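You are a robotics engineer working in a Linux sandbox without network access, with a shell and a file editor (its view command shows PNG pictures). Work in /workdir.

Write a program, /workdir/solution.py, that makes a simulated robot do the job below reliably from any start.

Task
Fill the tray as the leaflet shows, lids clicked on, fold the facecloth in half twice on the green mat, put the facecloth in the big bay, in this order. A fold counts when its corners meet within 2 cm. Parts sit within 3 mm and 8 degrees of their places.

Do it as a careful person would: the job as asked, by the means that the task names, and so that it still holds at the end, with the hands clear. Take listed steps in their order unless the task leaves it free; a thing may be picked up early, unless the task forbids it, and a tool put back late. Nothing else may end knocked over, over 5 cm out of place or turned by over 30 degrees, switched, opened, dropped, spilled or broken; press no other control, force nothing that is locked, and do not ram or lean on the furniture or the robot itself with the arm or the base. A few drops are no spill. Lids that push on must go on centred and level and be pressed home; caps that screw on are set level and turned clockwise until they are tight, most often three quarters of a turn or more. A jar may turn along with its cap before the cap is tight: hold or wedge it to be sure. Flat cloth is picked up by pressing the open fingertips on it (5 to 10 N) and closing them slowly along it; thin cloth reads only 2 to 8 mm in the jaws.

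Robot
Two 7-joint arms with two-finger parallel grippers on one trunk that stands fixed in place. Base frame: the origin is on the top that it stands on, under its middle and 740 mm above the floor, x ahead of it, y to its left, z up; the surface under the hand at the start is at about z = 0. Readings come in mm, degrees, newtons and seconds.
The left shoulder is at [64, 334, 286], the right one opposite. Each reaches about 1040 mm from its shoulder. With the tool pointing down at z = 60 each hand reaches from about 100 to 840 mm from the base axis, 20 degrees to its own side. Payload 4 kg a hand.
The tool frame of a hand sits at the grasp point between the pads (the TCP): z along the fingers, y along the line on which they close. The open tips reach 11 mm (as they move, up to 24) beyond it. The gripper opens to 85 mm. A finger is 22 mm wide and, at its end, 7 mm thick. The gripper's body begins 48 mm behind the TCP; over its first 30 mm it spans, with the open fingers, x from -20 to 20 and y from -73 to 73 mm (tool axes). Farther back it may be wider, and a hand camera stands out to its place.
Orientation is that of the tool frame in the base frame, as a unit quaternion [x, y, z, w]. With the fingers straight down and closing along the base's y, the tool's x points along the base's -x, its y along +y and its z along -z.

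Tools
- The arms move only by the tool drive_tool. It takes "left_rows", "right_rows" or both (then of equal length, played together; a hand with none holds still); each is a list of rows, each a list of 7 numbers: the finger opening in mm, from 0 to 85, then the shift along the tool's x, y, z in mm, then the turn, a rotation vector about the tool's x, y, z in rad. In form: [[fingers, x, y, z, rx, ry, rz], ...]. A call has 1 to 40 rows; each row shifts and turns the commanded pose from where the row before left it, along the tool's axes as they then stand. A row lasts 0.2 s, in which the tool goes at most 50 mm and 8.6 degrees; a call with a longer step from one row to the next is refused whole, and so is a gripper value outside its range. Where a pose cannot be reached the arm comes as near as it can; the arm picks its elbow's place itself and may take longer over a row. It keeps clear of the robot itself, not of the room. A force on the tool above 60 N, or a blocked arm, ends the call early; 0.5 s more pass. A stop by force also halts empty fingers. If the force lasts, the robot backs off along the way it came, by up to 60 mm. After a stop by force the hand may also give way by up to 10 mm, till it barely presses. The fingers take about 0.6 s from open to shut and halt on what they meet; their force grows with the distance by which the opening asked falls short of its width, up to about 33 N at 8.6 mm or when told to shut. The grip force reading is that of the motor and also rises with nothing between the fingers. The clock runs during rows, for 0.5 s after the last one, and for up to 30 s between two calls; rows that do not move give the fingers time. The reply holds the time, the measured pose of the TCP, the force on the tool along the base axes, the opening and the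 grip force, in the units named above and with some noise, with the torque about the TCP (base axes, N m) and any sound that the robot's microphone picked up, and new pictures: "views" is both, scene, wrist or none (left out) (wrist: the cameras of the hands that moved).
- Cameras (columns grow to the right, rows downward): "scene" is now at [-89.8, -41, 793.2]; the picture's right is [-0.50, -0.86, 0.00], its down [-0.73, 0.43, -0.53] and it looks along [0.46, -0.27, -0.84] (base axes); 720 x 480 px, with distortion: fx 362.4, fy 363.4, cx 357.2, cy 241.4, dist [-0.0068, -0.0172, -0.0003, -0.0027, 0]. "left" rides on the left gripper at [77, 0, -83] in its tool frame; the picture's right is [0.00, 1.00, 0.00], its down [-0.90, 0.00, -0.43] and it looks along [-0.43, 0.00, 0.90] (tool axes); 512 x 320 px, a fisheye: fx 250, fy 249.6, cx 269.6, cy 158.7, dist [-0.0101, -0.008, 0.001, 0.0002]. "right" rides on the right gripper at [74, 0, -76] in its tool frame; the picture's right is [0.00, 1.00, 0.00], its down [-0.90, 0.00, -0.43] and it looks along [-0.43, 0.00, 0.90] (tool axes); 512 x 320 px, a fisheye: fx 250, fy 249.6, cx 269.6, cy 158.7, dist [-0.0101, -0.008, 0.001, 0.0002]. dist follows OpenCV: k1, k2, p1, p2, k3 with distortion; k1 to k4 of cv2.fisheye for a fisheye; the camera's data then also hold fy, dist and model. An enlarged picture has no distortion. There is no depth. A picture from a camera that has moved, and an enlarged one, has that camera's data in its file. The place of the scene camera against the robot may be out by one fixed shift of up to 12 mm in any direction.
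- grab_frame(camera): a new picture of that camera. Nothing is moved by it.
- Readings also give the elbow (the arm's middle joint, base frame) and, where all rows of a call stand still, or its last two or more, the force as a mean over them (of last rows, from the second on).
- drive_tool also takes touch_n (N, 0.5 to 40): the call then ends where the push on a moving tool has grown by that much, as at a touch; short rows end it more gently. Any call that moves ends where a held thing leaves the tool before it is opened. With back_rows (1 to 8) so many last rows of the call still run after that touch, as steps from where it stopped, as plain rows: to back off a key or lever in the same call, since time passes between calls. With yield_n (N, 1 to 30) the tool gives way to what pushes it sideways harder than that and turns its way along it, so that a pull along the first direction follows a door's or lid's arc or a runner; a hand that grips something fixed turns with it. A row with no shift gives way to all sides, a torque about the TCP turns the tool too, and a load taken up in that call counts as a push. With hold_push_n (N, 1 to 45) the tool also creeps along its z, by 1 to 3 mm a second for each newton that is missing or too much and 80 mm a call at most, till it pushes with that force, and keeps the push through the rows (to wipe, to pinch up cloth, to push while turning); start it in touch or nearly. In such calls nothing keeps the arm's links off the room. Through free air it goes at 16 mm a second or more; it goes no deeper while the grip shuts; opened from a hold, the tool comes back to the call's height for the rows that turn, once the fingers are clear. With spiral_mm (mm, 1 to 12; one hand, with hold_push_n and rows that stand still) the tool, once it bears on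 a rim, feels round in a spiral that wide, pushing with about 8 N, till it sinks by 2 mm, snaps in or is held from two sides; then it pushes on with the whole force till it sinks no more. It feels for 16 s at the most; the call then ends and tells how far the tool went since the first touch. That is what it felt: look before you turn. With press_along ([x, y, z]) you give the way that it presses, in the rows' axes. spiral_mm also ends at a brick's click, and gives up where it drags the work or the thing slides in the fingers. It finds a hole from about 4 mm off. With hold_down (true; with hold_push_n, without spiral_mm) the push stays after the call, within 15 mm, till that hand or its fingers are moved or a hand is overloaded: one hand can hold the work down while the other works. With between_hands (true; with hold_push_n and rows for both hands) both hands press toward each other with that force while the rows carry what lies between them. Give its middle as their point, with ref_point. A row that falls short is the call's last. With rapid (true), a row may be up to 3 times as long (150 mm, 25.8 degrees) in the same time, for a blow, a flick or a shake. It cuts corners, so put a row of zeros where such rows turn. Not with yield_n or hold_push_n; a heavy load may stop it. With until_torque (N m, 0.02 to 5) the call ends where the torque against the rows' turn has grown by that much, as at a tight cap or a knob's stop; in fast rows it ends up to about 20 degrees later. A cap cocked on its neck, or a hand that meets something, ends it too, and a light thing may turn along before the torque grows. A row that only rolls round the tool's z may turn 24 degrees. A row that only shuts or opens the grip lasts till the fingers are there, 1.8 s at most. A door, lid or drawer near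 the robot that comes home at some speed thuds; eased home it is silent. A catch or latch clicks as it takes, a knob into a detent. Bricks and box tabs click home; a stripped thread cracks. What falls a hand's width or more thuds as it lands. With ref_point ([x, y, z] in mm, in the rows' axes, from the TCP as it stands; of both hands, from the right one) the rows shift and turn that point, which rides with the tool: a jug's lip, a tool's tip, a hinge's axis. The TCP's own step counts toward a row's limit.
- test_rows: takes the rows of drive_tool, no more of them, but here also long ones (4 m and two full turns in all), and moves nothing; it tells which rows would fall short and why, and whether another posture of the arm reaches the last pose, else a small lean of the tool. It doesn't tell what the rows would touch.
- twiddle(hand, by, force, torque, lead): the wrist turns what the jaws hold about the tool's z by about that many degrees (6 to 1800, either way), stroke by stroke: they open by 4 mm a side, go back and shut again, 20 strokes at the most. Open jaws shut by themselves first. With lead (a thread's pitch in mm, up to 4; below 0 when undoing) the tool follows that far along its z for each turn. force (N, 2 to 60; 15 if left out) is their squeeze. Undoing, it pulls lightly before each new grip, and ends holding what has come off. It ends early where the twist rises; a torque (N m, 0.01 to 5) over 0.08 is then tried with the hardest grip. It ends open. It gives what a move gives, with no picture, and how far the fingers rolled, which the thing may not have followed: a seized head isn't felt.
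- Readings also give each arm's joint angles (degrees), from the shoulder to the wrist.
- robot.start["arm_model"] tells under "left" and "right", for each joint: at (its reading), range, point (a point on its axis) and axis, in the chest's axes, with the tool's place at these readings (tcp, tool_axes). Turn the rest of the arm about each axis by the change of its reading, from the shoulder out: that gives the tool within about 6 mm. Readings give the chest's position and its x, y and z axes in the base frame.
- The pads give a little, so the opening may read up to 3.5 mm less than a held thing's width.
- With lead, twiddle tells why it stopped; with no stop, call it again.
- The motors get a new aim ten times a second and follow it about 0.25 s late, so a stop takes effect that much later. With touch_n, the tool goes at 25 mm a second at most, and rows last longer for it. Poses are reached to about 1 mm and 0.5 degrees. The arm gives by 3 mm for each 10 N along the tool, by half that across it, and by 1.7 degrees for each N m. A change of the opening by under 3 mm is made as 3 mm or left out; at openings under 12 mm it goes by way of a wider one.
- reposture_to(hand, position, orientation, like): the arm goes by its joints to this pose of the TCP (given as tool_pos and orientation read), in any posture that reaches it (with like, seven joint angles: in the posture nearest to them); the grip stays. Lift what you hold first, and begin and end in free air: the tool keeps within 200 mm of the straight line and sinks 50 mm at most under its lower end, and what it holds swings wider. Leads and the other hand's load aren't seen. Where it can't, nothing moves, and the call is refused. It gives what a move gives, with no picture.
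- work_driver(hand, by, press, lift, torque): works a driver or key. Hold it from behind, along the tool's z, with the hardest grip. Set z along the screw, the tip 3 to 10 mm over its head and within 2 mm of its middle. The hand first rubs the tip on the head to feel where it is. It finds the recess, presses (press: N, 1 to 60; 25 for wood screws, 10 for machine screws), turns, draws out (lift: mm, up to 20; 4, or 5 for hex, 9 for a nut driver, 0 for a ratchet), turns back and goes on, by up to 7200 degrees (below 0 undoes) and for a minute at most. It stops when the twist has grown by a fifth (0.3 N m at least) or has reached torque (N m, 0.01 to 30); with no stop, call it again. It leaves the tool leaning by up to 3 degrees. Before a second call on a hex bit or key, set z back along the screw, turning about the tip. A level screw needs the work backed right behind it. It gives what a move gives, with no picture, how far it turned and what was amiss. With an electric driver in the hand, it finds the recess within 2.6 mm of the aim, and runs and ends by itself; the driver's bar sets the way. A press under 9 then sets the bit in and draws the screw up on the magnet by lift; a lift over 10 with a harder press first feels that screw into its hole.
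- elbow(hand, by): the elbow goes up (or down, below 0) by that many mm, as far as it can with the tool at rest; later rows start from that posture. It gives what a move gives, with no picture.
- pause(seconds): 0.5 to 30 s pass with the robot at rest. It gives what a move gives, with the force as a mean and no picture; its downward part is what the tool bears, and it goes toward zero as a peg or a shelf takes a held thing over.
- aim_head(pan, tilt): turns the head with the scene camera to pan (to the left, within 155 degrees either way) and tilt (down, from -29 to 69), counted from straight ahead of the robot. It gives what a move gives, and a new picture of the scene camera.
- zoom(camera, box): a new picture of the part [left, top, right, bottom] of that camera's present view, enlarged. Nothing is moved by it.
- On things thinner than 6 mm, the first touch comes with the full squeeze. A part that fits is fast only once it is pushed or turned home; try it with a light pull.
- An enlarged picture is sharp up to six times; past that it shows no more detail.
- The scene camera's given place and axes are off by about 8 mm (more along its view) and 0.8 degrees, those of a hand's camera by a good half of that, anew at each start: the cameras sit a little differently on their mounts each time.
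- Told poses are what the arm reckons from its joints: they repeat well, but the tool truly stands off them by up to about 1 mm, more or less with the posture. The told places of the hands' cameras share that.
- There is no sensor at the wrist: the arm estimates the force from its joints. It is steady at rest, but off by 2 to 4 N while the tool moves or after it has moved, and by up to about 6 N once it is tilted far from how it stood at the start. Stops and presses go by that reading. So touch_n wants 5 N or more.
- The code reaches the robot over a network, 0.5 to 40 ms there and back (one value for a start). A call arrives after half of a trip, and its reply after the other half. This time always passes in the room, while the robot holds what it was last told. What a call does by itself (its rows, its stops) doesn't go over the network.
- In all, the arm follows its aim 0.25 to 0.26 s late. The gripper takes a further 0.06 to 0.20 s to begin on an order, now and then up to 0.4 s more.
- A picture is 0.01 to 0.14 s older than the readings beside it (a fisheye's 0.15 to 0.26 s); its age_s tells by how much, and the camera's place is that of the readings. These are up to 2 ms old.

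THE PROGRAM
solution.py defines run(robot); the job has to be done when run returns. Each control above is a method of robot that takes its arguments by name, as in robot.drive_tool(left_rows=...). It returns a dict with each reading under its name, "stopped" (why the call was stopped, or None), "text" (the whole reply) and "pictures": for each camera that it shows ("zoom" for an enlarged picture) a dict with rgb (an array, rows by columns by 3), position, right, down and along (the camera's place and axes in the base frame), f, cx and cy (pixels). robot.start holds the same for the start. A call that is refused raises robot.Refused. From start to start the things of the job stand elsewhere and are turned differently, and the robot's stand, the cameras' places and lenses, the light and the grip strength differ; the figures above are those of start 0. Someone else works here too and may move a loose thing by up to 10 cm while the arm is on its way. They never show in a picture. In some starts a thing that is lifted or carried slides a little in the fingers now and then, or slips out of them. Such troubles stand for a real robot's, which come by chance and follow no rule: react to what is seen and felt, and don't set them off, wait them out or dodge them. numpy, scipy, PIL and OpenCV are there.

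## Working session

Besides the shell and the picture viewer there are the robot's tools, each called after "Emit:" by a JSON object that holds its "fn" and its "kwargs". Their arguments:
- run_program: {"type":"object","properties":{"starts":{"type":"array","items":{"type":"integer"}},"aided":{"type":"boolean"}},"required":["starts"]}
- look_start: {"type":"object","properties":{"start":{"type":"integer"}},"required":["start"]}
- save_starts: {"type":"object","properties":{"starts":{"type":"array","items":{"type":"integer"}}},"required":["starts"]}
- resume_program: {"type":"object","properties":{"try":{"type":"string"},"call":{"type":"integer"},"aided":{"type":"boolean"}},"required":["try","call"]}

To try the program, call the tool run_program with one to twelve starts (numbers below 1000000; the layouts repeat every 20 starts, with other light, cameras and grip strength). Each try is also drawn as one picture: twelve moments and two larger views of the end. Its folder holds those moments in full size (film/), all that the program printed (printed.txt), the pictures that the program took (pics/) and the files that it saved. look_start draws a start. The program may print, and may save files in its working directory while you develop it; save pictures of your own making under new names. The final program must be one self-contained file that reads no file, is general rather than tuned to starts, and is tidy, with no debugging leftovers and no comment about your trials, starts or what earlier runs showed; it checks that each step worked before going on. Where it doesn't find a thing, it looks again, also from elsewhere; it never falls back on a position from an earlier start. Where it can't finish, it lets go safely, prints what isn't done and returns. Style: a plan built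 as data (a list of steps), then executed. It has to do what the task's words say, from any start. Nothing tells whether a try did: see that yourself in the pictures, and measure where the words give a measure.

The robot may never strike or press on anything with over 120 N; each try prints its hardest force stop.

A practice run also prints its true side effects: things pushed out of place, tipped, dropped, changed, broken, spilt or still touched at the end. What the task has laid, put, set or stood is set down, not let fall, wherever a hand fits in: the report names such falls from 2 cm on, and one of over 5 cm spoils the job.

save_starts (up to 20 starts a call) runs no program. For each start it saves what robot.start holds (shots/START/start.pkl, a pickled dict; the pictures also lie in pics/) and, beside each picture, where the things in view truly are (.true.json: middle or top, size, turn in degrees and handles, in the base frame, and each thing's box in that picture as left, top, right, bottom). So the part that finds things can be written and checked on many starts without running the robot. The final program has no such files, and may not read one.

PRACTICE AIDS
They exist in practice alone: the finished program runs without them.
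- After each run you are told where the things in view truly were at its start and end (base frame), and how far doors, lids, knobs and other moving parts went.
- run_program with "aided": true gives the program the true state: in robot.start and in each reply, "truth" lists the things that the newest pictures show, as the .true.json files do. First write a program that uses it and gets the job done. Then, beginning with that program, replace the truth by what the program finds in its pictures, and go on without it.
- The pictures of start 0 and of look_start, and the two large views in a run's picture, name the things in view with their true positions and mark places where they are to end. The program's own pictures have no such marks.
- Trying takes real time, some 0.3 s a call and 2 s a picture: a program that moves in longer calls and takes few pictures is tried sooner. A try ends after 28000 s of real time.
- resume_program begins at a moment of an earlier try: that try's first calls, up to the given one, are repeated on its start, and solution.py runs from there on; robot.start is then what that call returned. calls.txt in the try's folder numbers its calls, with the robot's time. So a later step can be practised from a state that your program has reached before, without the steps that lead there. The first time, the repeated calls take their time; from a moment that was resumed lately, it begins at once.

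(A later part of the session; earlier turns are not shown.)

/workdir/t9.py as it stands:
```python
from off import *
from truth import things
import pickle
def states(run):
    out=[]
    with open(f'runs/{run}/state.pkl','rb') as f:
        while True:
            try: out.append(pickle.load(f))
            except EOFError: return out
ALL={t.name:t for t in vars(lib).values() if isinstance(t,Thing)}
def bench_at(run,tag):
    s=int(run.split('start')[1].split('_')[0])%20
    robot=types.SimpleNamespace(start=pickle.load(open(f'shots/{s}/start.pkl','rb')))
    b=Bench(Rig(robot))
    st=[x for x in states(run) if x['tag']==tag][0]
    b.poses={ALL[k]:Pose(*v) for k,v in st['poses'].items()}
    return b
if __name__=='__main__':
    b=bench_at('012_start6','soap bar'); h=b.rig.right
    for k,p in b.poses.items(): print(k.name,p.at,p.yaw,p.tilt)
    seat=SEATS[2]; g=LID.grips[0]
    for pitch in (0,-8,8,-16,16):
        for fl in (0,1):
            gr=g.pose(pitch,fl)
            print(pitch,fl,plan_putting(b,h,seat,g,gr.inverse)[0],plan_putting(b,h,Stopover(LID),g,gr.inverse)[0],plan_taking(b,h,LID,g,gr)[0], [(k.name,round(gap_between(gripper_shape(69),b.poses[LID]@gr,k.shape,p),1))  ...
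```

```bash
cd /workdir && cat src/a_base.py src/b_robot.py src/e_bench.py
```

```text
"""Packs a wash set: fills the tray, folds the facecloth twice and lays it in the big bay."""
import contextlib
import functools
import itertools
from dataclasses import dataclass

import cv2
import numpy as np
from scipy import ndimage, optimize
from scipy.spatial.transform import Rotation

UP = np.array([0.0, 0.0, 1.0])


class StepFailed(Exception):
    """A step could not be done, or its check did not pass."""


# ---------------------------------------------------------------- geometry

def unit(v):
    v = np.asarray(v, float)
    return v / np.maximum(np.linalg.norm(v, axis=-1, keepdims=True), 1e-9)


def norm(v):
    return float(np.linalg.norm(v))


def wrap(angle, period=360.0):
    return (angle + period / 2) % period - period / 2


def heading(v):
    return float(np.degrees(np.arctan2(v[1], v[0])))


def toward(angle):
    return np.array([np.cos(np.radians(angle)), np.sin(np.radians(angle)), 0.0])


def at_height(p, z):
    return np.array([p[0], p[1], z], float)


def turn(vector):
    return Rotation.from_rotvec(vector).as_matrix()


def turn_z(angle):
    return turn(UP * np.radians(angle))


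def turn_between(a, b):
    """The rotation vector, in the axes of a, that takes the axes a to the axes b."""
    return Rotation.from_matrix(a.T @ b).as_rotvec()


def hand_axes(facing, lean=0.0, lean_to=0.0):
    """Fingers down with the camera toward `facing`; the wrist then leans by `lean` toward `lean_to`."""
    x = toward(facing)
    down = np.column_stack([x, np.cross(-UP, x), -UP])
    return turn(toward(lean_to + 90) * np.radians(lean)) @ down


def split_axes(axes):
    """A hand's axes as its facing and its lean (a rotation vector)."""
    axis = np.cross(-UP, axes[:, 2])
    lean = unit(axis) * np.arctan2(norm(axis), -axes[2, 2])
    return heading(turn(-lean) @ axes[:, 0]), lean


class Pose:
    """A place with axes. `pose @ x` takes points or another pose from its frame to the outer one."""

    def __init__(self, at=(0, 0, 0), axes=None):
        self.at = np.array(at, float)
        self.axes = np.eye(3) if axes is None else axes

    def __matmul__(self, other):
        if isinstance(other, Pose):
            return Pose(self @ other.at, self.axes @ other.axes)
        return np.asarray(other, float) @ self.axes.T + self.at

    @property
    def inverse(self):
        return Pose(-self.at @ self.axes, self.axes.T)

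    @property
    def yaw(self):
        return heading(self.axes[:, 0])

    @property
    def tilt(self):
        return float(np.degrees(np.arccos(np.clip(self.axes[2, 2], -1, 1))))

    def shifted(self, by):
        return Pose(self.at + by, self.axes)

    def raised(self, by):
        return self.shifted(UP * by)

    def angle_to(self, other):
        return float(np.degrees(norm(turn_between(self.axes, other.axes))))


def standing(x, y, z=0.0, yaw=0.0):
    return Pose((x, y, z), turn_z(yaw))


# ---------------------------------------------------------------- the robot

UPPER_ARM, FOREARM, WRIST_TO_TCP = 421.0, 314.0, 309.5
ROW_TIME = 0.2
FAST, STEADY, CARRYING, SLOW = 230.0, 130.0, 90.0, 50.0


def tip_reach(opening):
    """How far the fingertips stand beyond the TCP at this opening."""
    return float(np.interp(opening, [0, 20, 40, 60, 70, 85], [24.0, 24.1, 22.5, 19.0, 16.4, 11.0]))


class Hand:
    def __init__(self, rig, side):
        self.rig, self.side = rig, side
        start = rig.robot.start
        points = np.array(start["arm_model"][side]["point"]) + start["chest position"]
        self.shoulder = at_height(points[0], points[1][2])
        self.lens = start["pictures"][side]
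        self.camera = self.pose.inverse @ Pose(self.lens["position"], camera_axes(self.lens))
        self.wrist = wrist_shape(self.camera.at)
        self.mount = np.zeros(6)
        self.table_tint = usual_tint(self.lens["rgb"])
        self.fingers = 85.0

    @property
    def other(self):
        return self.rig.left if self is self.rig.right else self.rig.right

    def reading(self, name):
        return np.array(self.rig.readings[f"{self.side}_{name}"], float)

    @property
    def pose(self):
        return Pose(self.reading("tool_pos"), Rotation.from_quat(self.reading("orientation")).as_matrix())

    @property
    def width(self):
        return float(self.reading("width"))

    @property
    def force(self):
        return self.reading("ft_force")

    def outward(self, point):
        return heading(np.asarray(point) - self.shoulder)

    def wrist_angles(self, pose):
        """The forearm's twist, the wrist's bend and the hand's roll at this pose, with the elbow up."""
        span = pose @ [0, 0, -WRIST_TO_TCP] - self.shoulder
        length, out = norm(span), toward(heading(span))
        cosine = (length ** 2 + FOREARM ** 2 - UPPER_ARM ** 2) / (2 * length * FOREARM)
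        dip = np.arccos(np.clip(cosine, -1, 1)) - np.arcsin(span[2] / length)
        forearm = [-UP * np.cos(dip) - out * np.sin(dip), [-out[1], out[0], 0], out * np.cos(dip) - UP * np.sin(dip)]
        (_, _, xz), (_, _, yz), (zx, zy, zz) = np.array(forearm) @ pose.axes
        return np.degrees([np.arctan2(yz, xz), np.arccos(np.clip(zz, -1, 1)), np.arctan2(zy, zx)])

    def roll(self, pose):
        """How far the camera is turned from facing away from the shoulder; the joint ends at 175."""
        return self.wrist_angles(pose)[2]

    def slack(self, pose):
        """The least room, in mm or degrees, that the joints have at this pose."""
        length = norm(pose @ [0, 0, -WRIST_TO_TCP] - self.shoulder)
        twist, bend, roll = np.abs(self.wrist_angles(pose))
        return min(UPPER_ARM + FOREARM - 6 - length, length - 262, 110 - twist, 114 - bend, bend - 12, 155 - roll)

    def leaned(self, point, facing, room=8):
        """The most upright pose at this point that the arm reaches with some room."""
        poses = [Pose(point, hand_axes(facing, sign * lean, self.outward(point)))
                 for lean in range(0, 61, 3) for sign in (-1, 1)]
        return next((p for p in poses if self.slack(p) >= room), None) or max(poses, key=self.slack)

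    def drawn_in(self, pose):
        """This pose, drawn toward the shoulder as far as the arm's length asks."""
        span = pose @ [0, 0, -WRIST_TO_TCP] - self.shoulder
        excess = norm(span[:2]) - np.sqrt(max((UPPER_ARM + FOREARM - 11) ** 2 - span[2] ** 2, 0))
        return pose.shifted(-toward(heading(span)) * max(excess, 0))

    def between(self, start, goal):
        """The straight way between two poses as a function of the share gone, and its turn in degrees."""
        (facing, lean), (goal_facing, goal_lean) = split_axes(start.axes), split_axes(goal.axes)
        rolled = self.roll(goal) - self.roll(start)
        swing = rolled + wrap(goal_facing - facing - rolled)

        def pose_at(share):
            return Pose(start.at + (goal.at - start.at) * share,
                        turn(lean + (goal_lean - lean) * share) @ hand_axes(facing + swing * share))
        return pose_at, abs(swing) * 0.3 + np.hypot(swing * 0.7, np.degrees(norm(goal_lean - lean)))

    def move(self, *poses, speed=FAST, fingers=None, rest=0, **options):
        if fingers is not None:
            self.fingers = float(np.clip(fingers, 0, 85))
        return self.rig.move({self: poses}, speed, rest, **options)

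    def shift(self, by, **options):
        return self.move(self.pose.shifted(by), **options)

    def settle_at(self, pose, within=0.35):
        """Goes to a pose nearby and takes out what is left of the error."""
        for _ in range(3):
            if norm(self.pose.at - pose.at) < within and self.pose.angle_to(pose) < 0.4:
                break
            self.move(pose, speed=SLOW, rest=1)

    def set_fingers(self, opening, rows=1, rest=1, **options):
        steps = list(np.linspace(min(self.width, 85), opening, rows + 1)[1:]) + [opening] * rest
        self.fingers = float(opening)
        return self.rig.drive({self: [[w, 0, 0, 0, 0, 0, 0] for w in np.clip(steps, 0, 85)]}, **options)

    def stay(self, rows, **options):
        return self.rig.drive({self: [[self.fingers, 0, 0, 0, 0, 0, 0]] * rows}, **options)

    def press_down(self, force, rows, **options):
        return self.stay(rows, hold_push_n=force, press_along=(-UP @ self.pose.axes).tolist(), **options)

    def bodies(self):
        return [(gripper_shape(round(self.width)), self.pose), (self.wrist, self.pose)]

    def look(self, point=None, radius=None):
        """An enlarged picture around a point, or a wide one of all that lies before the fingers."""
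        height, width = self.lens["rgb"].shape[:2]
        middle, half = np.array([self.lens["cx"], 140.0]), 140.0
        if point is not None:
            local = (self.pose @ self.camera).inverse @ point - self.mount[:3]
            off_axis = np.arctan2(norm(local[:2]), local[2])
            middle = unit(local[:2]) * off_axis * self.lens["f"] + [self.lens["cx"], self.lens["cy"]]
            half = float(np.clip(self.lens["f"] * np.arctan2(radius, norm(local)), 36, 150))
        middle = np.clip(middle, half, [width - half, height - half])
        box = [int(round(v)) for v in (*(middle - half), *(middle + half))]
        return View(self.rig.call("zoom", camera=self.side, box=box)["pictures"]["zoom"], self)


class Rig:
    """The robot with its latest readings."""

    def __init__(self, robot):
        self.robot = robot
        self.readings = dict(robot.start)
        self.clicks = 0
        self.left, self.right = Hand(self, "left"), Hand(self, "right")

    def call(self, name, **arguments):
        try:
            reply = getattr(self.robot, name)(**arguments)
        except self.robot.Refused as refusal:
            raise StepFailed(f"the robot refused {name}: {refusal}") from None
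        self.readings.update(reply)
        self.clicks += any(sound in str(reply.get("heard")) for sound in ("click", "snap"))
        return reply

    def drive(self, rows, **options):
        """Plays rows for one hand or both; returns the reply of the last call made."""
        for first in range(0, len(next(iter(rows.values()))), 40):
            lists = {f"{hand.side}_rows": np.array(r[first:first + 40], float).tolist() for hand, r in rows.items()}
            reply = self.call("drive_tool", **lists, **options)
            if reply["stopped"]:
                break
        return reply

    def move(self, paths, speed=FAST, rest=0, **options):
        """Takes each hand through its poses, all in step, easing in and out."""
        last = {hand: hand.pose for hand in paths}
        rows = {hand: [] for hand in paths}
        legs = list(zip(*paths.values()))
        for number, goals in enumerate(legs):
            ways = {hand: hand.between(last[hand], goal) for hand, goal in zip(paths, goals)}
            count = max(max(norm(way(1).at - way(0).at) / (speed * ROW_TIME), angle / np.clip(speed / 20, 3, 7.5))
                        for way, angle in ways.values())
            steps = [1.0] * max(1, int(np.ceil(count)))
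            if speed > SLOW and count > 0.6:
                steps = [0.45] * (number == 0) + steps + [0.6, 0.25] * (number == len(legs) - 1)
            for share in np.cumsum(steps) / sum(steps):
                for hand, (way, _) in ways.items():
                    pose = way(share)
                    rows[hand].append([hand.fingers, *(last[hand].inverse @ pose.at),
                                       *turn_between(last[hand].axes, pose.axes)])
                    last[hand] = pose
        for hand in paths:
            rows[hand] += [[hand.fingers, 0, 0, 0, 0, 0, 0]] * rest
        return self.drive(rows, **options)


# ---------------------------------------------------------------- what stands where

LOOKOUT_HEIGHT = 300.0
SEEN = 0.45
LOOSE_THINGS = (HOLDER, CASE, LID, BRUSH_CAP, TUBE, BALM, BALM_CAP, SOAP)


class Relief:
    """The height of what stands on the table, each thing widened by a margin."""
    CELL, ORIGIN, CELLS = 3.0, np.array([-400.0, -1200.0]), 600

    def __init__(self, bodies, margin):
        heights = np.zeros((self.CELLS, self.CELLS), np.float32)
        for shape, pose in bodies:
            for solid in shape.solids:
                cells = self.cells(pose @ solid.corners)
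                window = tuple(slice(max(low - 1, 0), high + 1) for low, high in zip(cells.min(0), cells.max(0)))
                ground = np.insert(np.stack(np.mgrid[window], -1) * self.CELL + self.ORIGIN, 2, 0, -1)
                entry = solid.entry(pose.inverse @ ground, pose.inverse @ at_height(pose.at, 1e5), -self.CELL / 2)
                heights[window] = np.maximum(heights[window], 1e5 * (1 - entry))
        self.heights = cv2.dilate(heights, disc(round(margin / self.CELL)))

    def cells(self, points):
        return np.clip(np.rint((points[..., :2] - self.ORIGIN) / self.CELL), 0, self.CELLS - 1).astype(int)

    def lift(self, points):
        """For each row of points, how far it must rise to be above everything."""
        cells = self.cells(points)
        return (self.heights[cells[..., 0], cells[..., 1]] - points[..., 2]).max(-1)


def plan_route(bench, hand, goal, load):
    """Poses that lead to the goal. A load goes round things rather than high over them, and keeps to the tray."""
    start, margin = hand.pose, 9 if load else 18
    relief = Relief(bench.others(MAT) + hand.other.bodies(), margin)
    cloud = [gripper_shape(round(opening)).crust for opening in {hand.width, max(hand.fingers, hand.width)}]
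    cloud = np.vstack([*cloud, hand.wrist.crust[::2], *([load[1] @ load[0].shape.crust] if load else [])])
    shares = np.linspace(0, 1, 49)
    turns = [hand.between(start, goal)[0](share).axes for share in shares]
    vias = (start.at + goal.at) / 2 + grid(160, 80)
    if load:
        vias = np.vstack([vias[len(vias) // 2], bench.poses[TRAY] @ (grid(160, 40) * [1, 0.85, 0] + [100, -25, 0])])
    vias[:, 2] = (start.at[2] + goal.at[2]) / 2
    tracks = []
    for via in vias:
        bend = np.clip(round(48 * norm(via - start.at) / (norm(via - start.at) + norm(goal.at - via) + 1e-6)), 1, 47)
        tracks.append(np.vstack([np.linspace(start.at, via, bend, endpoint=False), np.linspace(via, goal.at, 49 - bend)]))
    tracks = np.array(tracks)
    lifts = np.transpose([relief.lift(tracks[:, k, None] + cloud @ axes.T) for k, axes in enumerate(turns)]) + margin + 2
    routes = []
    for track, lift in zip(tracks, lifts if load else np.maximum(lifts, 0)):
        steps = np.r_[0, np.linalg.norm(np.diff(track[:, :2], axis=0), axis=1) + start.angle_to(goal) / 48]
        ramps = 1.5 * np.abs(steps.cumsum() - steps.cumsum()[:, None])
        track[:, 2] = (ndimage.maximum_filter1d(track[:, 2] + lift, 3) - ramps).max(1)
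        climb = np.abs(np.diff(np.r_[start.at[2], track[:, 2], goal.at[2]])).sum()
        cost = steps.sum() + climb + 20 * max(track[:, 2].max() - max(420, start.at[2], goal.at[2]), 0)
        if load:
            beside_tray = np.any(np.abs(bench.poses[TRAY].inverse @ track)[:, :2] > [90, 150], 1)
            cost += steps @ ((track[:, 2] + (goal @ load[1]).at[2] - goal.at[2]).clip(0) * (1 + 2 * beside_tray)) / 15
        routes.append((cost, track))
    routes = [[Pose(*entry) for entry in zip(track, turns)] for _, track in sorted(routes, key=lambda r: r[0])[:12]]
    route = next((r for r in routes if all(hand.slack(hand.drawn_in(pose)) > -4 for pose in r[::4])), routes[0])
    return [hand.drawn_in(pose) for pose in thinned([start, *route, goal])[1:-1]] + [goal]


def thinned(poses, tolerance=2.0):
    """Leaves out the poses that lie on the straight way between their neighbours."""
    points = np.array([[*pose.at, 0] for pose in poses])
    points[1:, 3] = np.cumsum([a.angle_to(b) for a, b in itertools.pairwise(poses)])
    offsets, span = points - points[0], points[-1] - points[0]
    misses = np.linalg.norm(offsets - np.clip(offsets @ unit(span), 0, norm(span))[:, None] * unit(span), axis=1)
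    if misses.max() < tolerance:
        return [poses[0], poses[-1]]
    return thinned(poses[:misses.argmax() + 1]) + thinned(poses[misses.argmax():])[1:]


class Bench:
    """The robot's knowledge of the table: the pose at which each thing was last seen."""

    def __init__(self, rig):
        self.rig = rig
        self.poses = {MAST: Pose(), ARM_FOOT: Pose(at_height(rig.right.shoulder, 0))}
        self.carriers = {}

    def note(self, thing, pose):
        """Notes a new pose; what stands in the thing has gone along with it."""
        for rider, carrier in self.carriers.items():
            if carrier is thing:
                self.poses[rider] = pose @ self.poses[thing].inverse @ self.poses[rider]
        self.poses[thing] = pose

    def others(self, *without):
        return [(thing.shape, pose) for thing, pose in self.poses.items() if thing not in without]

    def gap(self, shape, pose, without=(), limit=25.0):
        for other in self.others(*without):
            limit = gap_between(shape, pose, *other, limit)
        return limit

    def hand_gap(self, hand, pose, opening, without=(), limit=25.0):
        gripper = gripper_shape(round(opening))
        for shape, spare in ((gripper, 0), (hand.wrist, 2)):
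            limit = min(limit + spare, (pose @ shape.corners)[:, 2].min())
            limit = self.gap(shape, pose, without, limit) - spare
        return limit

    def travel(self, hand, goal, load=None, speed=FAST, rest=2):
        """Takes the hand to a pose past whatever stands between; `load` is a held thing with its pose in the hand."""
        return hand.move(*plan_route(self, hand, goal, load), speed=speed, rest=rest)

    def look_from(self, hand, point, facing=None):
        self.travel(hand, hand.leaned(point, hand.outward(point) if facing is None else facing))
        return hand.look()

    def spot(self, views, thing, middle, reach, ways=None, needed=SEEN):
        """Searches the views for a thing and notes its pose; tells whether it was there."""
        tolerance = max(1.0, thing.shape.radius / 60)
        ways = ways or turned_ways(thing, Pose(), 0, thing.period)
        own = [thing, *(rider for rider, carrier in self.carriers.items() if carrier is thing)]
        likely = (pose for pose in search(views, thing, at_height(middle, 0), reach, ways)
                  if thing is MAT or self.gap(thing.shape, pose.raised(2), own, 0) > -3)
        poses = [refine(views, thing.shape, pose, 4 * tolerance) for pose in itertools.islice(likely, 5)]
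        scores = [match(views, thing, pose, tolerance=tolerance, screens=self.others(*own))[0] for pose in poses]
        log('spot', thing.name, *['%.2f' % s for s in scores], poses and terr(self.rig, thing, poses[np.argmax(scores)]))
        if max(scores, default=0) < needed:
            return False
        self.note(thing, poses[np.argmax(scores)])
        return True


def balance_colours(view, points):
    """Sets the camera's table tint from points of which most lie on the bare table."""
    pixels = view.project(points)
    values = sample(tints(view.rgb), pixels[view.frames(pixels)])
    for radius in (0.15, 0.08, 0.05):
        near = values[np.linalg.norm((values - view.table_tint) * [1, 1, 0.12], axis=1) < radius]
        if len(near) > 20:
            view.table_tint[:] = np.median(near, 0)
    view.memo.clear()


def calibrate(views, tray, tray_known=False):
    """Corrects the camera's mount on the tray; returns the tray's pose and how well the pictures support it."""
    mount, fits = views[0].mount, []
    for shape, depth in itertools.product((TRAY.shape, Shape(*RINGS)), (0, -9, 9)):
        mount[:] = [0, 0, depth, 0, 0, 0]
        pose, _ = fit_mount(views, shape, tray, (24, 16, 8), tray_known)
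        fits.append((*fit_mount(views, TRAY.shape, pose, (6, 4, 3, 2, 1, 1), tray_known), mount.copy()))
    pose, support, mount[:] = max(fits, key=lambda fit: fit[1])
    return pose, support


def find_tray(bench):
    """Finds the tray, and corrects the right camera's mount on its seats."""
    hand = bench.rig.right
    first = hand.outward(hand.pose.at)
    for swing in (0, 30, -30, 60, 90):
        view = bench.look_from(hand, at_height(hand.shoulder + toward(first + swing) * 430, LOOKOUT_HEIGHT + 30))
        if bench.spot([view], TRAY, view.on_level(view.middle, 0), 250):
            middle = bench.poses[TRAY].at
            view = bench.look_from(hand, middle + toward(hand.outward(middle)) * 50 + UP * (LOOKOUT_HEIGHT + 30))
            balance_colours(view, middle + grid(260, 12))
            if bench.spot([view], TRAY, middle, 150):
                break
    else:
        raise StepFailed("the tray was not found")
    for _ in range(3):
        seats, views = bench.poses[TRAY] @ [0, -100, 15], []
        for roll, height in ((0, 170), (100, 160), (95, 110), (0, 100), (-95, 110)):
            hand.move(Pose(seats + UP * height, hand_axes(hand.outward(seats) + roll)), rest=2)
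            views.append(hand.look(seats, 115))
        bench.poses[TRAY], support = calibrate(views, bench.poses[TRAY])
        log('mount', hand.mount, support, bench.poses[TRAY].at, bench.poses[TRAY].yaw, hand.table_tint * 100)
        if support > 0.5:
            return
    raise StepFailed("the tray's seats could not be measured")


def find_leaflet(bench):
    """Finds the leaflet, so that the hands keep clear of it."""
    hand, tray = bench.rig.right, bench.poses[TRAY]
    views, facing_tray = [], turned_ways(LEAFLET, Pose(), tray.yaw - 45, tray.yaw + 45)
    for gaze in (115, 70, 150, 35):
        away = tray.yaw + gaze + 180
        facing = hand.outward(tray.at) + np.clip(wrap(away - hand.outward(tray.at)), -120, 120)
        bench.travel(hand, Pose(tray @ [0, -40, LOOKOUT_HEIGHT], hand_axes(facing, 35, away)))
        views.append(hand.look())
        if len(views) > 1 and bench.spot(views, LEAFLET, tray @ [0, 330, 0], 130 * len(views), facing_tray, 0.36):
            return
    raise StepFailed("the leaflet was not found")


def post_watcher(bench):
    """Sets the left hand where its camera sees the tray's seats from the side, and corrects that camera's mount."""
    hand, tray = bench.rig.left, bench.poses[TRAY]
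    seats = tray @ [0, -100, 20]
    gaze = hand.outward(seats)
    for point in ([-270, 120, 170], [-250, 100, 200]):
        bench.travel(hand, Pose(tray @ point, hand_axes(gaze - 120, -24, gaze)), rest=3)
        views = [hand.look(tray.at, 260), hand.look(seats, 125), hand.look(tray @ [55, -100, 20], 65)]
        balance_colours(views[0], tray @ [260, 0, 0] + grid(150, 10))
        _, support = calibrate(views, tray, tray_known=True)
        log('watcher', hand.mount, support, hand.table_tint * 100, hand.reading('joint angles'))
        if support > 0.4:
            return
    raise StepFailed("the left camera could not be set on the tray")


def survey(bench, facing_change=0):
    hand, tray = bench.rig.right, bench.poses[TRAY]
    lookouts = [tray @ [x, y, LOOKOUT_HEIGHT] for x, y in ((150, 110), (330, 110), (330, -110), (150, -130))]
    return [bench.look_from(hand, point, hand.outward(point) + facing_change) for point in lookouts]


def note_holder(bench, views):
    """The holder's ring is at the end where the toothbrush stands."""
    ways = [bench.poses[HOLDER] @ standing(0, 0, 0, yaw) for yaw in (0, 180)]
    pose = max(ways, key=lambda way: match(views, BRUSH, way @ standing(0, -62, 8), grid(6, 2), 2).max())
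    pose = refine(views, HOLDER.shape, pose, 5)
    bench.poses.update({HOLDER: pose, BRUSH: pose @ standing(0, -62, 8), COMB: pose @ standing(0, 27, 8, 90)})
    bench.carriers.update({BRUSH: HOLDER, COMB: HOLDER})


def find_parts(bench):
    middle = bench.poses[TRAY] @ [250, 20, 0]
    for facing_change in (0, 70, -70):
        views = survey(bench, facing_change)
        missing = [thing for thing in LOOSE_THINGS
                   if thing not in bench.poses and not bench.spot(views, thing, middle, 270 + abs(facing_change))]
        if HOLDER in bench.poses and BRUSH not in bench.poses:
            note_holder(bench, views)
        if not missing:
            return
    raise StepFailed("not found: " + ", ".join(thing.name for thing in missing))


def find_again(bench, thing):
    """Looks for a thing that is no longer where it was seen: first around that place, then everywhere."""
    hand, last = bench.rig.right, bench.poses[thing].at
    bench.carriers.pop(thing, None)
    views = []
    for roll in (-70, 70):
        facing = hand.outward(last) + roll
        views.append(bench.look_from(hand, at_height(last + toward(facing) * 40, LOOKOUT_HEIGHT), facing))
    ways = [way for z in (0, 8) for way in turned_ways(thing, standing(0, 0, z), 0, thing.period)]
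    if not bench.spot(views, thing, last, 170, ways) and not bench.spot(views + survey(bench), thing, last, 400, ways):
        raise StepFailed(f"the {thing.name} was not found again")


def has_left(bench, view, thing):
    """Whether the view plainly shows the thing's noted place without it."""
    pose = bench.poses[thing]
    points = pose @ thing.shape.cloud[::5]
    screens = bench.others(thing, TRAY)
    shown = tally(view, open_pixels(view)[None], points[unscreened(view, points, screens), None])[1].sum() / len(points)
    return shown > 0.7 and match([view], thing, pose, grid(4, 2), 2, screens).max() < 0.3


def keep_track(bench, view):
    """Finds anew the loose things that this view shows to have been moved; tells whether there were any."""
    moved = [thing for thing in LOOSE_THINGS
             if thing in bench.poses and thing not in bench.carriers and has_left(bench, view, thing)]
    for thing in moved:
        log('  MOVED', thing.name, terr(bench.rig, thing, bench.poses[thing]))
        find_again(bench, thing)
    return bool(moved)
```

```bash
cd /workdir && python3 cl.py 028_start2 028_start4 028_start5 028_start17; python3 t15.py 4 028_start2 028_start4
```

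```text
== 028_start2 stage 0 
 see27 .24 PL w10.8 0:33 > >  | see34 .44 PR w4.0 2:27 > > 
 see45 .38 PL w3.5 1:88 > >short34short35 lay172-265 >  | see56 .41 PL w4.4 1:18 > >short62short63 lay188-209 > 
 see67 .36 PL w5.3 0:83 > >short36short36 lay170-262 >  | see79 .29 PL w5.5 3:64 > >short55short55 lay201-224 > 
 see94 .34 stage 0  | see96 .34 PL w4.0 0:16 > > 
 see103 .5 PR w4.4 2:23 > >  | see114 .53 PL w9.7 0:88 > >short18short17 lay217-299 > 
 see125 .36 PL w8.8 3:15 > >short66short69 lay200-199 >  | see136 .28 PL w7.3 1:19 > >short10short11 lay220-313 > 
 see147 .38 # 148 left  row 12 (row 12: joint 6 at its end (1 is at the shoulder); short by 44.0 mm an # 149 left  row 2 (row 2: joint 6 at its end (1 is at the shoulder); short by 14.0 mm and   | see155 .45 stage 0 
 see157 .45 PL w5.9 0:20 > >  | see164 .43 PR w4.8 2:21 > > 
 see175 .56 PL w4.0 0:102 > >short18short17 lay227-300 > if time.time()-T0>CAP[0]: raise TimeoutError TimeoutError END 466.1 2716.14
== 028_start4 stage 0 
 see27 .23 PL w8.4 0:20 > >  | see34 .44 PR w4.5 2:19 > > 
 see45 .41 PL w3.5 0:99 > >short23short24 lay193-286 >  | see56 .41 PL w3.8 3:18 > >short67short67 lay170-201 > 
 see67 .41 PL w10.5 3:123 > >short38short38 lay177-257 >  | see79 .3 PL w8.4 1:59 > >short40short38 lay201-256 > 
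 see94 .37 stage 0  | see96 .37 PL w4.5 0:16 > > 
 see103 .46 PR w7.7 2:20 > >  | see114 .54 PL w4.5 0:103 > >short26short25 lay198-283 > 
 see125 .41  | see131 .51 stage 1 PL w4.9 1:37 
 see139 .5 PL w3.8 0:53 > >  | see146 .5 PR w6.6 2:23 > > 
 see157 .41 PL w6.3 0:134 > >short44short45 lay212-245 >  | see168 .31 PL w8.0 1:17 > >short57short58 lay199-219 > 
 see179 .28 PL w8.0 0:13 > > lay253-334 > if time.time()-T0>CAP[0]: raise TimeoutError TimeoutError END 483.2 2701.51
== 028_start5 stage 0 
 see27 .24 PL w9.6 0:54 > >  | see34 .3 PR w8.5 1:24 > > 
 see45 .35 PL w4.8 0:34 > >short43short42 lay170-249 >  | see57 .31 PL w4.8 2:17 > >short71short71 lay170-191 > 
 see68 .25 PL w6.3 3:16 > > lay188-330 >  | see79 .26 PL w11.5 2:12 >short30short32 STOP 86 stopped in row 3 (left hand): the arm was blocked; t >short119short114 lay170-97 STOP 87 stopped in row 9 (left hand): the arm was blocked; t >short143short135 
 see96 .28 stage 0  | see98 .28 PL w10.7 2:21 > > 
 see105 .3 PR w5.9 1:12 > >  | see116 .36 PL w3.3 0:73 > >short51short52 lay170-230 > 
 see127 .61  | see133 .65 stage 1 PL w4.4 3:18 
 see141 .65 PL w4.4 3:17 > >  | see148 .49 PR w4.4 1:17 > > 
 see159 .36 PL w8.9 2:91 > >short40short39 lay178-255 >  | see170 .43 PL w4.8 0:17 > >short66short65 lay170-203 > if time.time()-T0>CAP[0]: raise TimeoutError TimeoutError END 472.6 2704.88
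== 028_start17 stage 0 
 see27 .23 PL w3.2 0:19 > >  | see34 .51 PR w5.2 2:20 > > 
 see45 .46 PL w6.0 0:92 > >short26short26 lay212-281 >  | see56 .37 PL w8.4 3:21 > >short84short88 lay170-161 > 
 see67 .28 PL w2.8 1:23 > >short70short73 lay170-191 >  | see79 .34 PL w8.4 3:21 > >short61short63 lay188-210 > 
 see94 .41 stage 0  | see96 .41 PL w6.4 0:19 > > 
 see103 .4 PR w6.0 2:18 > >  | see114 .36 PL w3.6 0:98 > >short36short36 lay170-263 > 
 see125 .35 PL w5.2 3:18 STOP 129 stopped in row 33 (right hand): the arm was blocked >short222short271 >short274short284 lay170-156 STOP 131 stopped in row 7 (left hand): the arm was blocked ( # 131 the left wrist leant on something, up to 11 N : >short269short149 STOP 134 stopped in row 6 (right hand): the arm was blocked  # 134 the left wrist leant on something, up to 24 N : STOP 135 stopped in row 1 (left hand): the arm was blocked ( # 135 the left wrist leant on something, up to 8 N :  | see136 .12 # 137 left  row 6 (row 6: joint 6 at its end (1 is at the shoulder); short by 24.0 mm and  # 138 left  row 2 (row 2: joint 6 at its end (1 is at the shoulder); short by 10.0 mm and  # 139 left  row 2 (row 2: joint 6 at its end (1 is at the shoulder); short by 34.0 mm and  # 140 left  row 2 (row 2: joint 6 at its end (1 is at the shoulder); short by 14.0 mm and  # 141 left  row 8 (row 8: joint 6 at its end (1 is at the shoulder); short by 6.0 mm and 2 
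 see142 .12 # 143 left  row 2 (row 2: joint 6 at its end (1 is at the shoulder); short by 13.0 mm and  # 144 left  row 2 (row 2: joint 6 at its end (1 is at the shoulder); short by 14.0 mm and  # 145 left  row 1 (row 1: joint 6 at its end (1 is at the shoulder); short by 6.0 mm and 1 # 146 left  row 2 (row 2: joint 6 at its end (1 is at the shoulder); short by 14.0 mm and  # 150 right  row 6 (row 6: joint 6 at its end (1 is at the shoulder); short by 12.0 mm and # 151 left  row 2 (row 2: joint 6 at its end (1 is at the shoulder); short by 16.0 mm and   | see153 .25 stage 0 
 see156 .25 PL w7.6 1:74 > >  | see163 .48 PR w6.8 3:20 > > 
 see174 .32 PL w4.4 1:34 > >short10short10 lay170-314 >  | see185 .39 PL w6.8 0:20 > >short65short64 lay170-205 > if time.time()-T0>CAP[0]: raise TimeoutError TimeoutError END 489.2 2705.17
```

View /workdir/v/m.png

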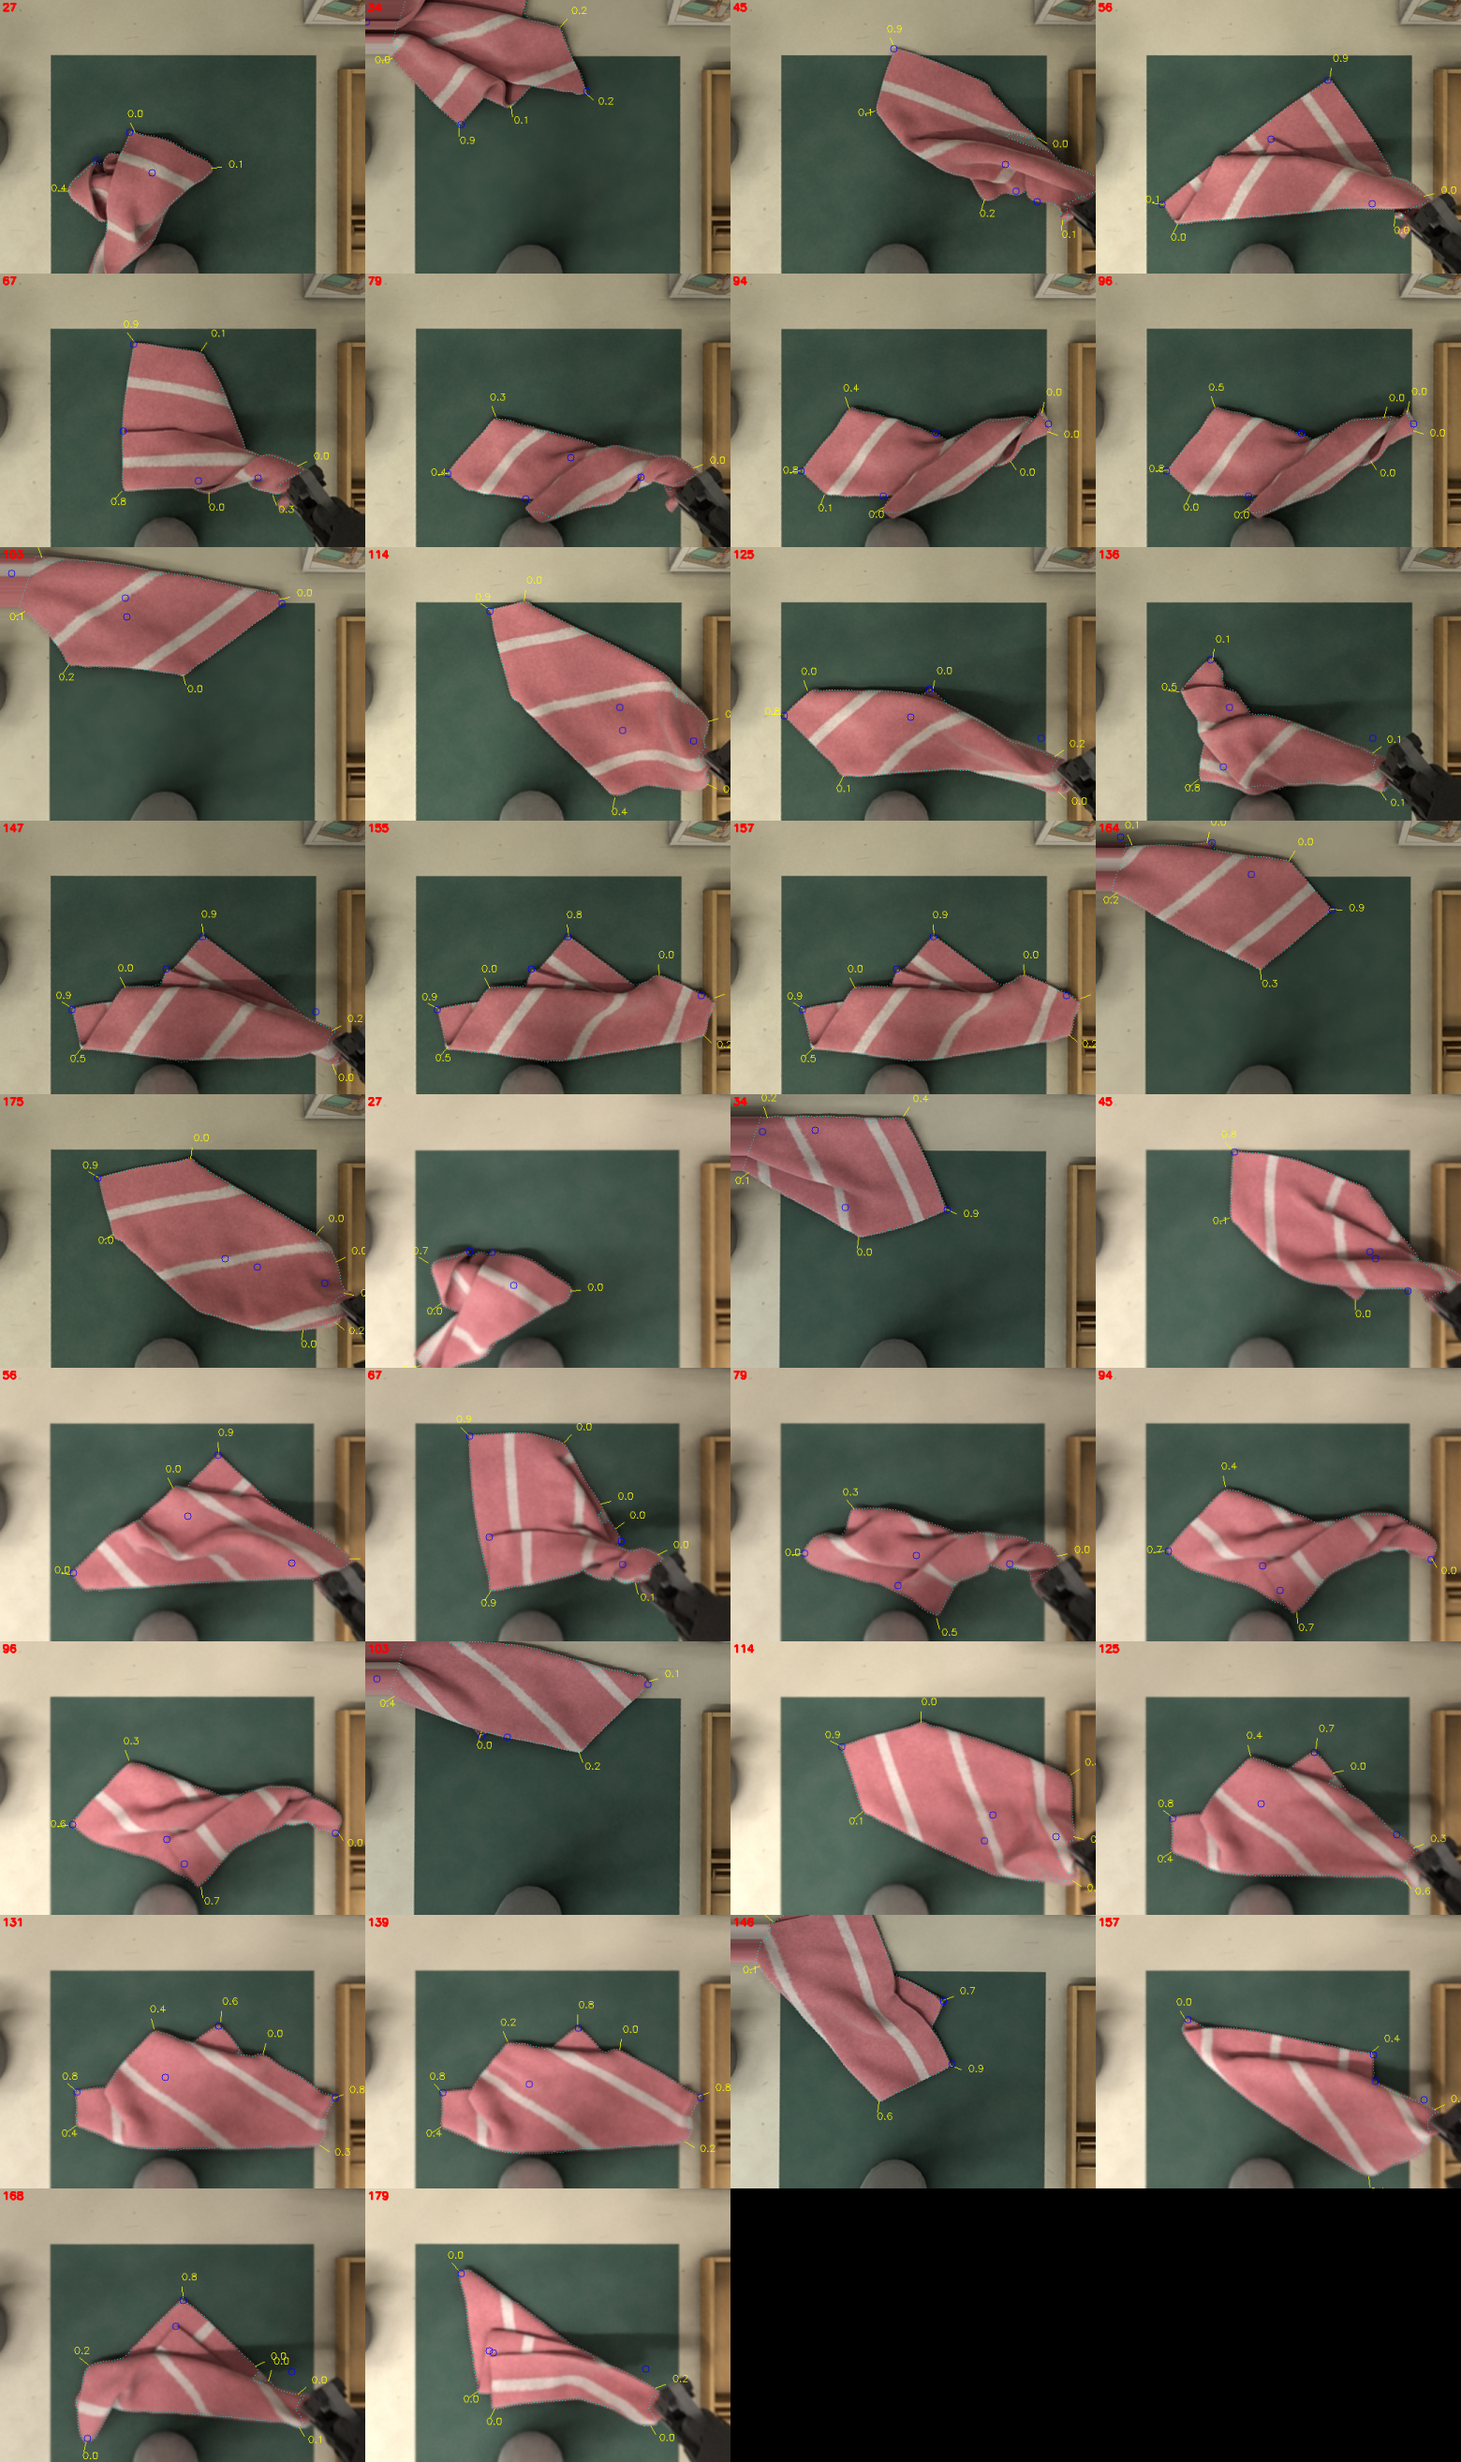

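```bash
cd /workdir && python3 cl.py 028_start1 028_start3 028_start9 028_start18 | cut -c1-260 | grep -v FOLD; python3 t15.py 5 028_start1:27,34,45,56,67,57,68 028_start3:27,34,45,56,67,57,68  028_start9:27,34,45,56,67,57,68 028_start18:27,34,45,56,67,57,68 028_start5:27,34,45,56,67,57,68 028_start17:27,34,45,56,67,57,68 028_start15:27,34,45,56,67,57,68
```

```text
== 028_start1 stage 0 
 see27 .24 PL w7.2 0:21 > >  | see34 .32 PR w2.4 1:30 > > 
 see45 .39 PL w8.0 1:44 > >short50short52 lay170-232 >  | see56 .37 
 see62 .43 stage 1 PL w8.8 1:31 PR w8.3 2:16 > >  | see76 .44 stage -1 PL w10.4 0:12 PR w9.9 3:15 > flaps [45.6 33.1] > half > 
 see93 .58 stage 1 PL w6.7 1:21 PR w3.2 2:23 > >  | see107 .65 stage -1 PL w4.0 0:17 PR w9.6 3:6 > flaps [41.2 32.2] > half > over > first_fold 124 310.2 1709.21 
== 028_start3 stage 0 
 see27 .23 PL w15.6 0:27 > >  | see34 .39 PR w4.1 2:18 > > 
 see45 .43 PL w7.9 0:116 > >short37short37 lay191-260 >  | see56 .49 
 see62 .51 stage 1 PL w7.7 0:28 PR w4.3 3:20 > >  | see76 .57 stage -1 PL w5.3 1:19 PR w4.1 2:3 > flaps [26.7 30.] > half > over > first_fold 93 233.4 1152.91 
 see123 .27 SETTLE2 [8. 10.8 15. 17.7] [124] PR w10.3 2:131 > stowed n133 T[[253,126,11],[257,130,17],[254,117,23],[263,130,23]] D[8 STOWED [6. 10.8 13. 15.3] [134] END 327.2 1633.98
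== 028_start9 stage 0 
 see27 .22 PL w15.0 0:13 > >  | see34 .45 PR w4.5 2:19 > > 
 see45 .42 PL w7.7 3:75 > >short50short50 lay203-234 >  | see56 .28 PL w3.8 1:12 > >short61short62 lay170-210 > 
 see67 .7  | see73 .75 stage 1 PL w8.0 0:7 PR w6.6 3:21 > > 
 see149 .26 SETTLE2 [5.7 7.3 13.6 16.6] [150] PR w10.1 3:123 > stowed n159 T[[266,132,11],[264,139,17],[258,130,22],[275,127,29]] D[9 STOWED [6.7 10.2 11.2 17.2] [160] END 380.0 2215.38
== 028_start18 stage 0 
 see27 .21 PL w10.5 0:40 > >  | see34 .51 PR w6.0 2:26 > > 
 see45 .46 PL w4.0 0:86 > >short26short27 lay186-281 >  | see56 .36 
 see62 .4 stage 1 PL w4.5 0:16 PR w4.5 3:19 > >  | see76 .55 stage 0 
 see78 .55 PL w8.0 0:31 > >  | see85 .3 PR w4.8 2:18 > > guard 
 see96 .4 PL w8.0 0:81 > >short14short14 lay234-306 >  | see107 .38 PL w4.5 3:27 > >short62short67 lay199-205 > 
 see118 .36 PL w4.5 3:19 > >short64short64 lay170-207 >  | see129 .57 
 see135 .64 stage 1 PL w4.5 0:18 PR w4.5 1:16 > >  | see149 .65 stage -1 PL w4.0 3:12 PR w6.5 2:8 > flaps [25.1 27.4] > half > over > first_fold 166 410.1 2411.45 
```

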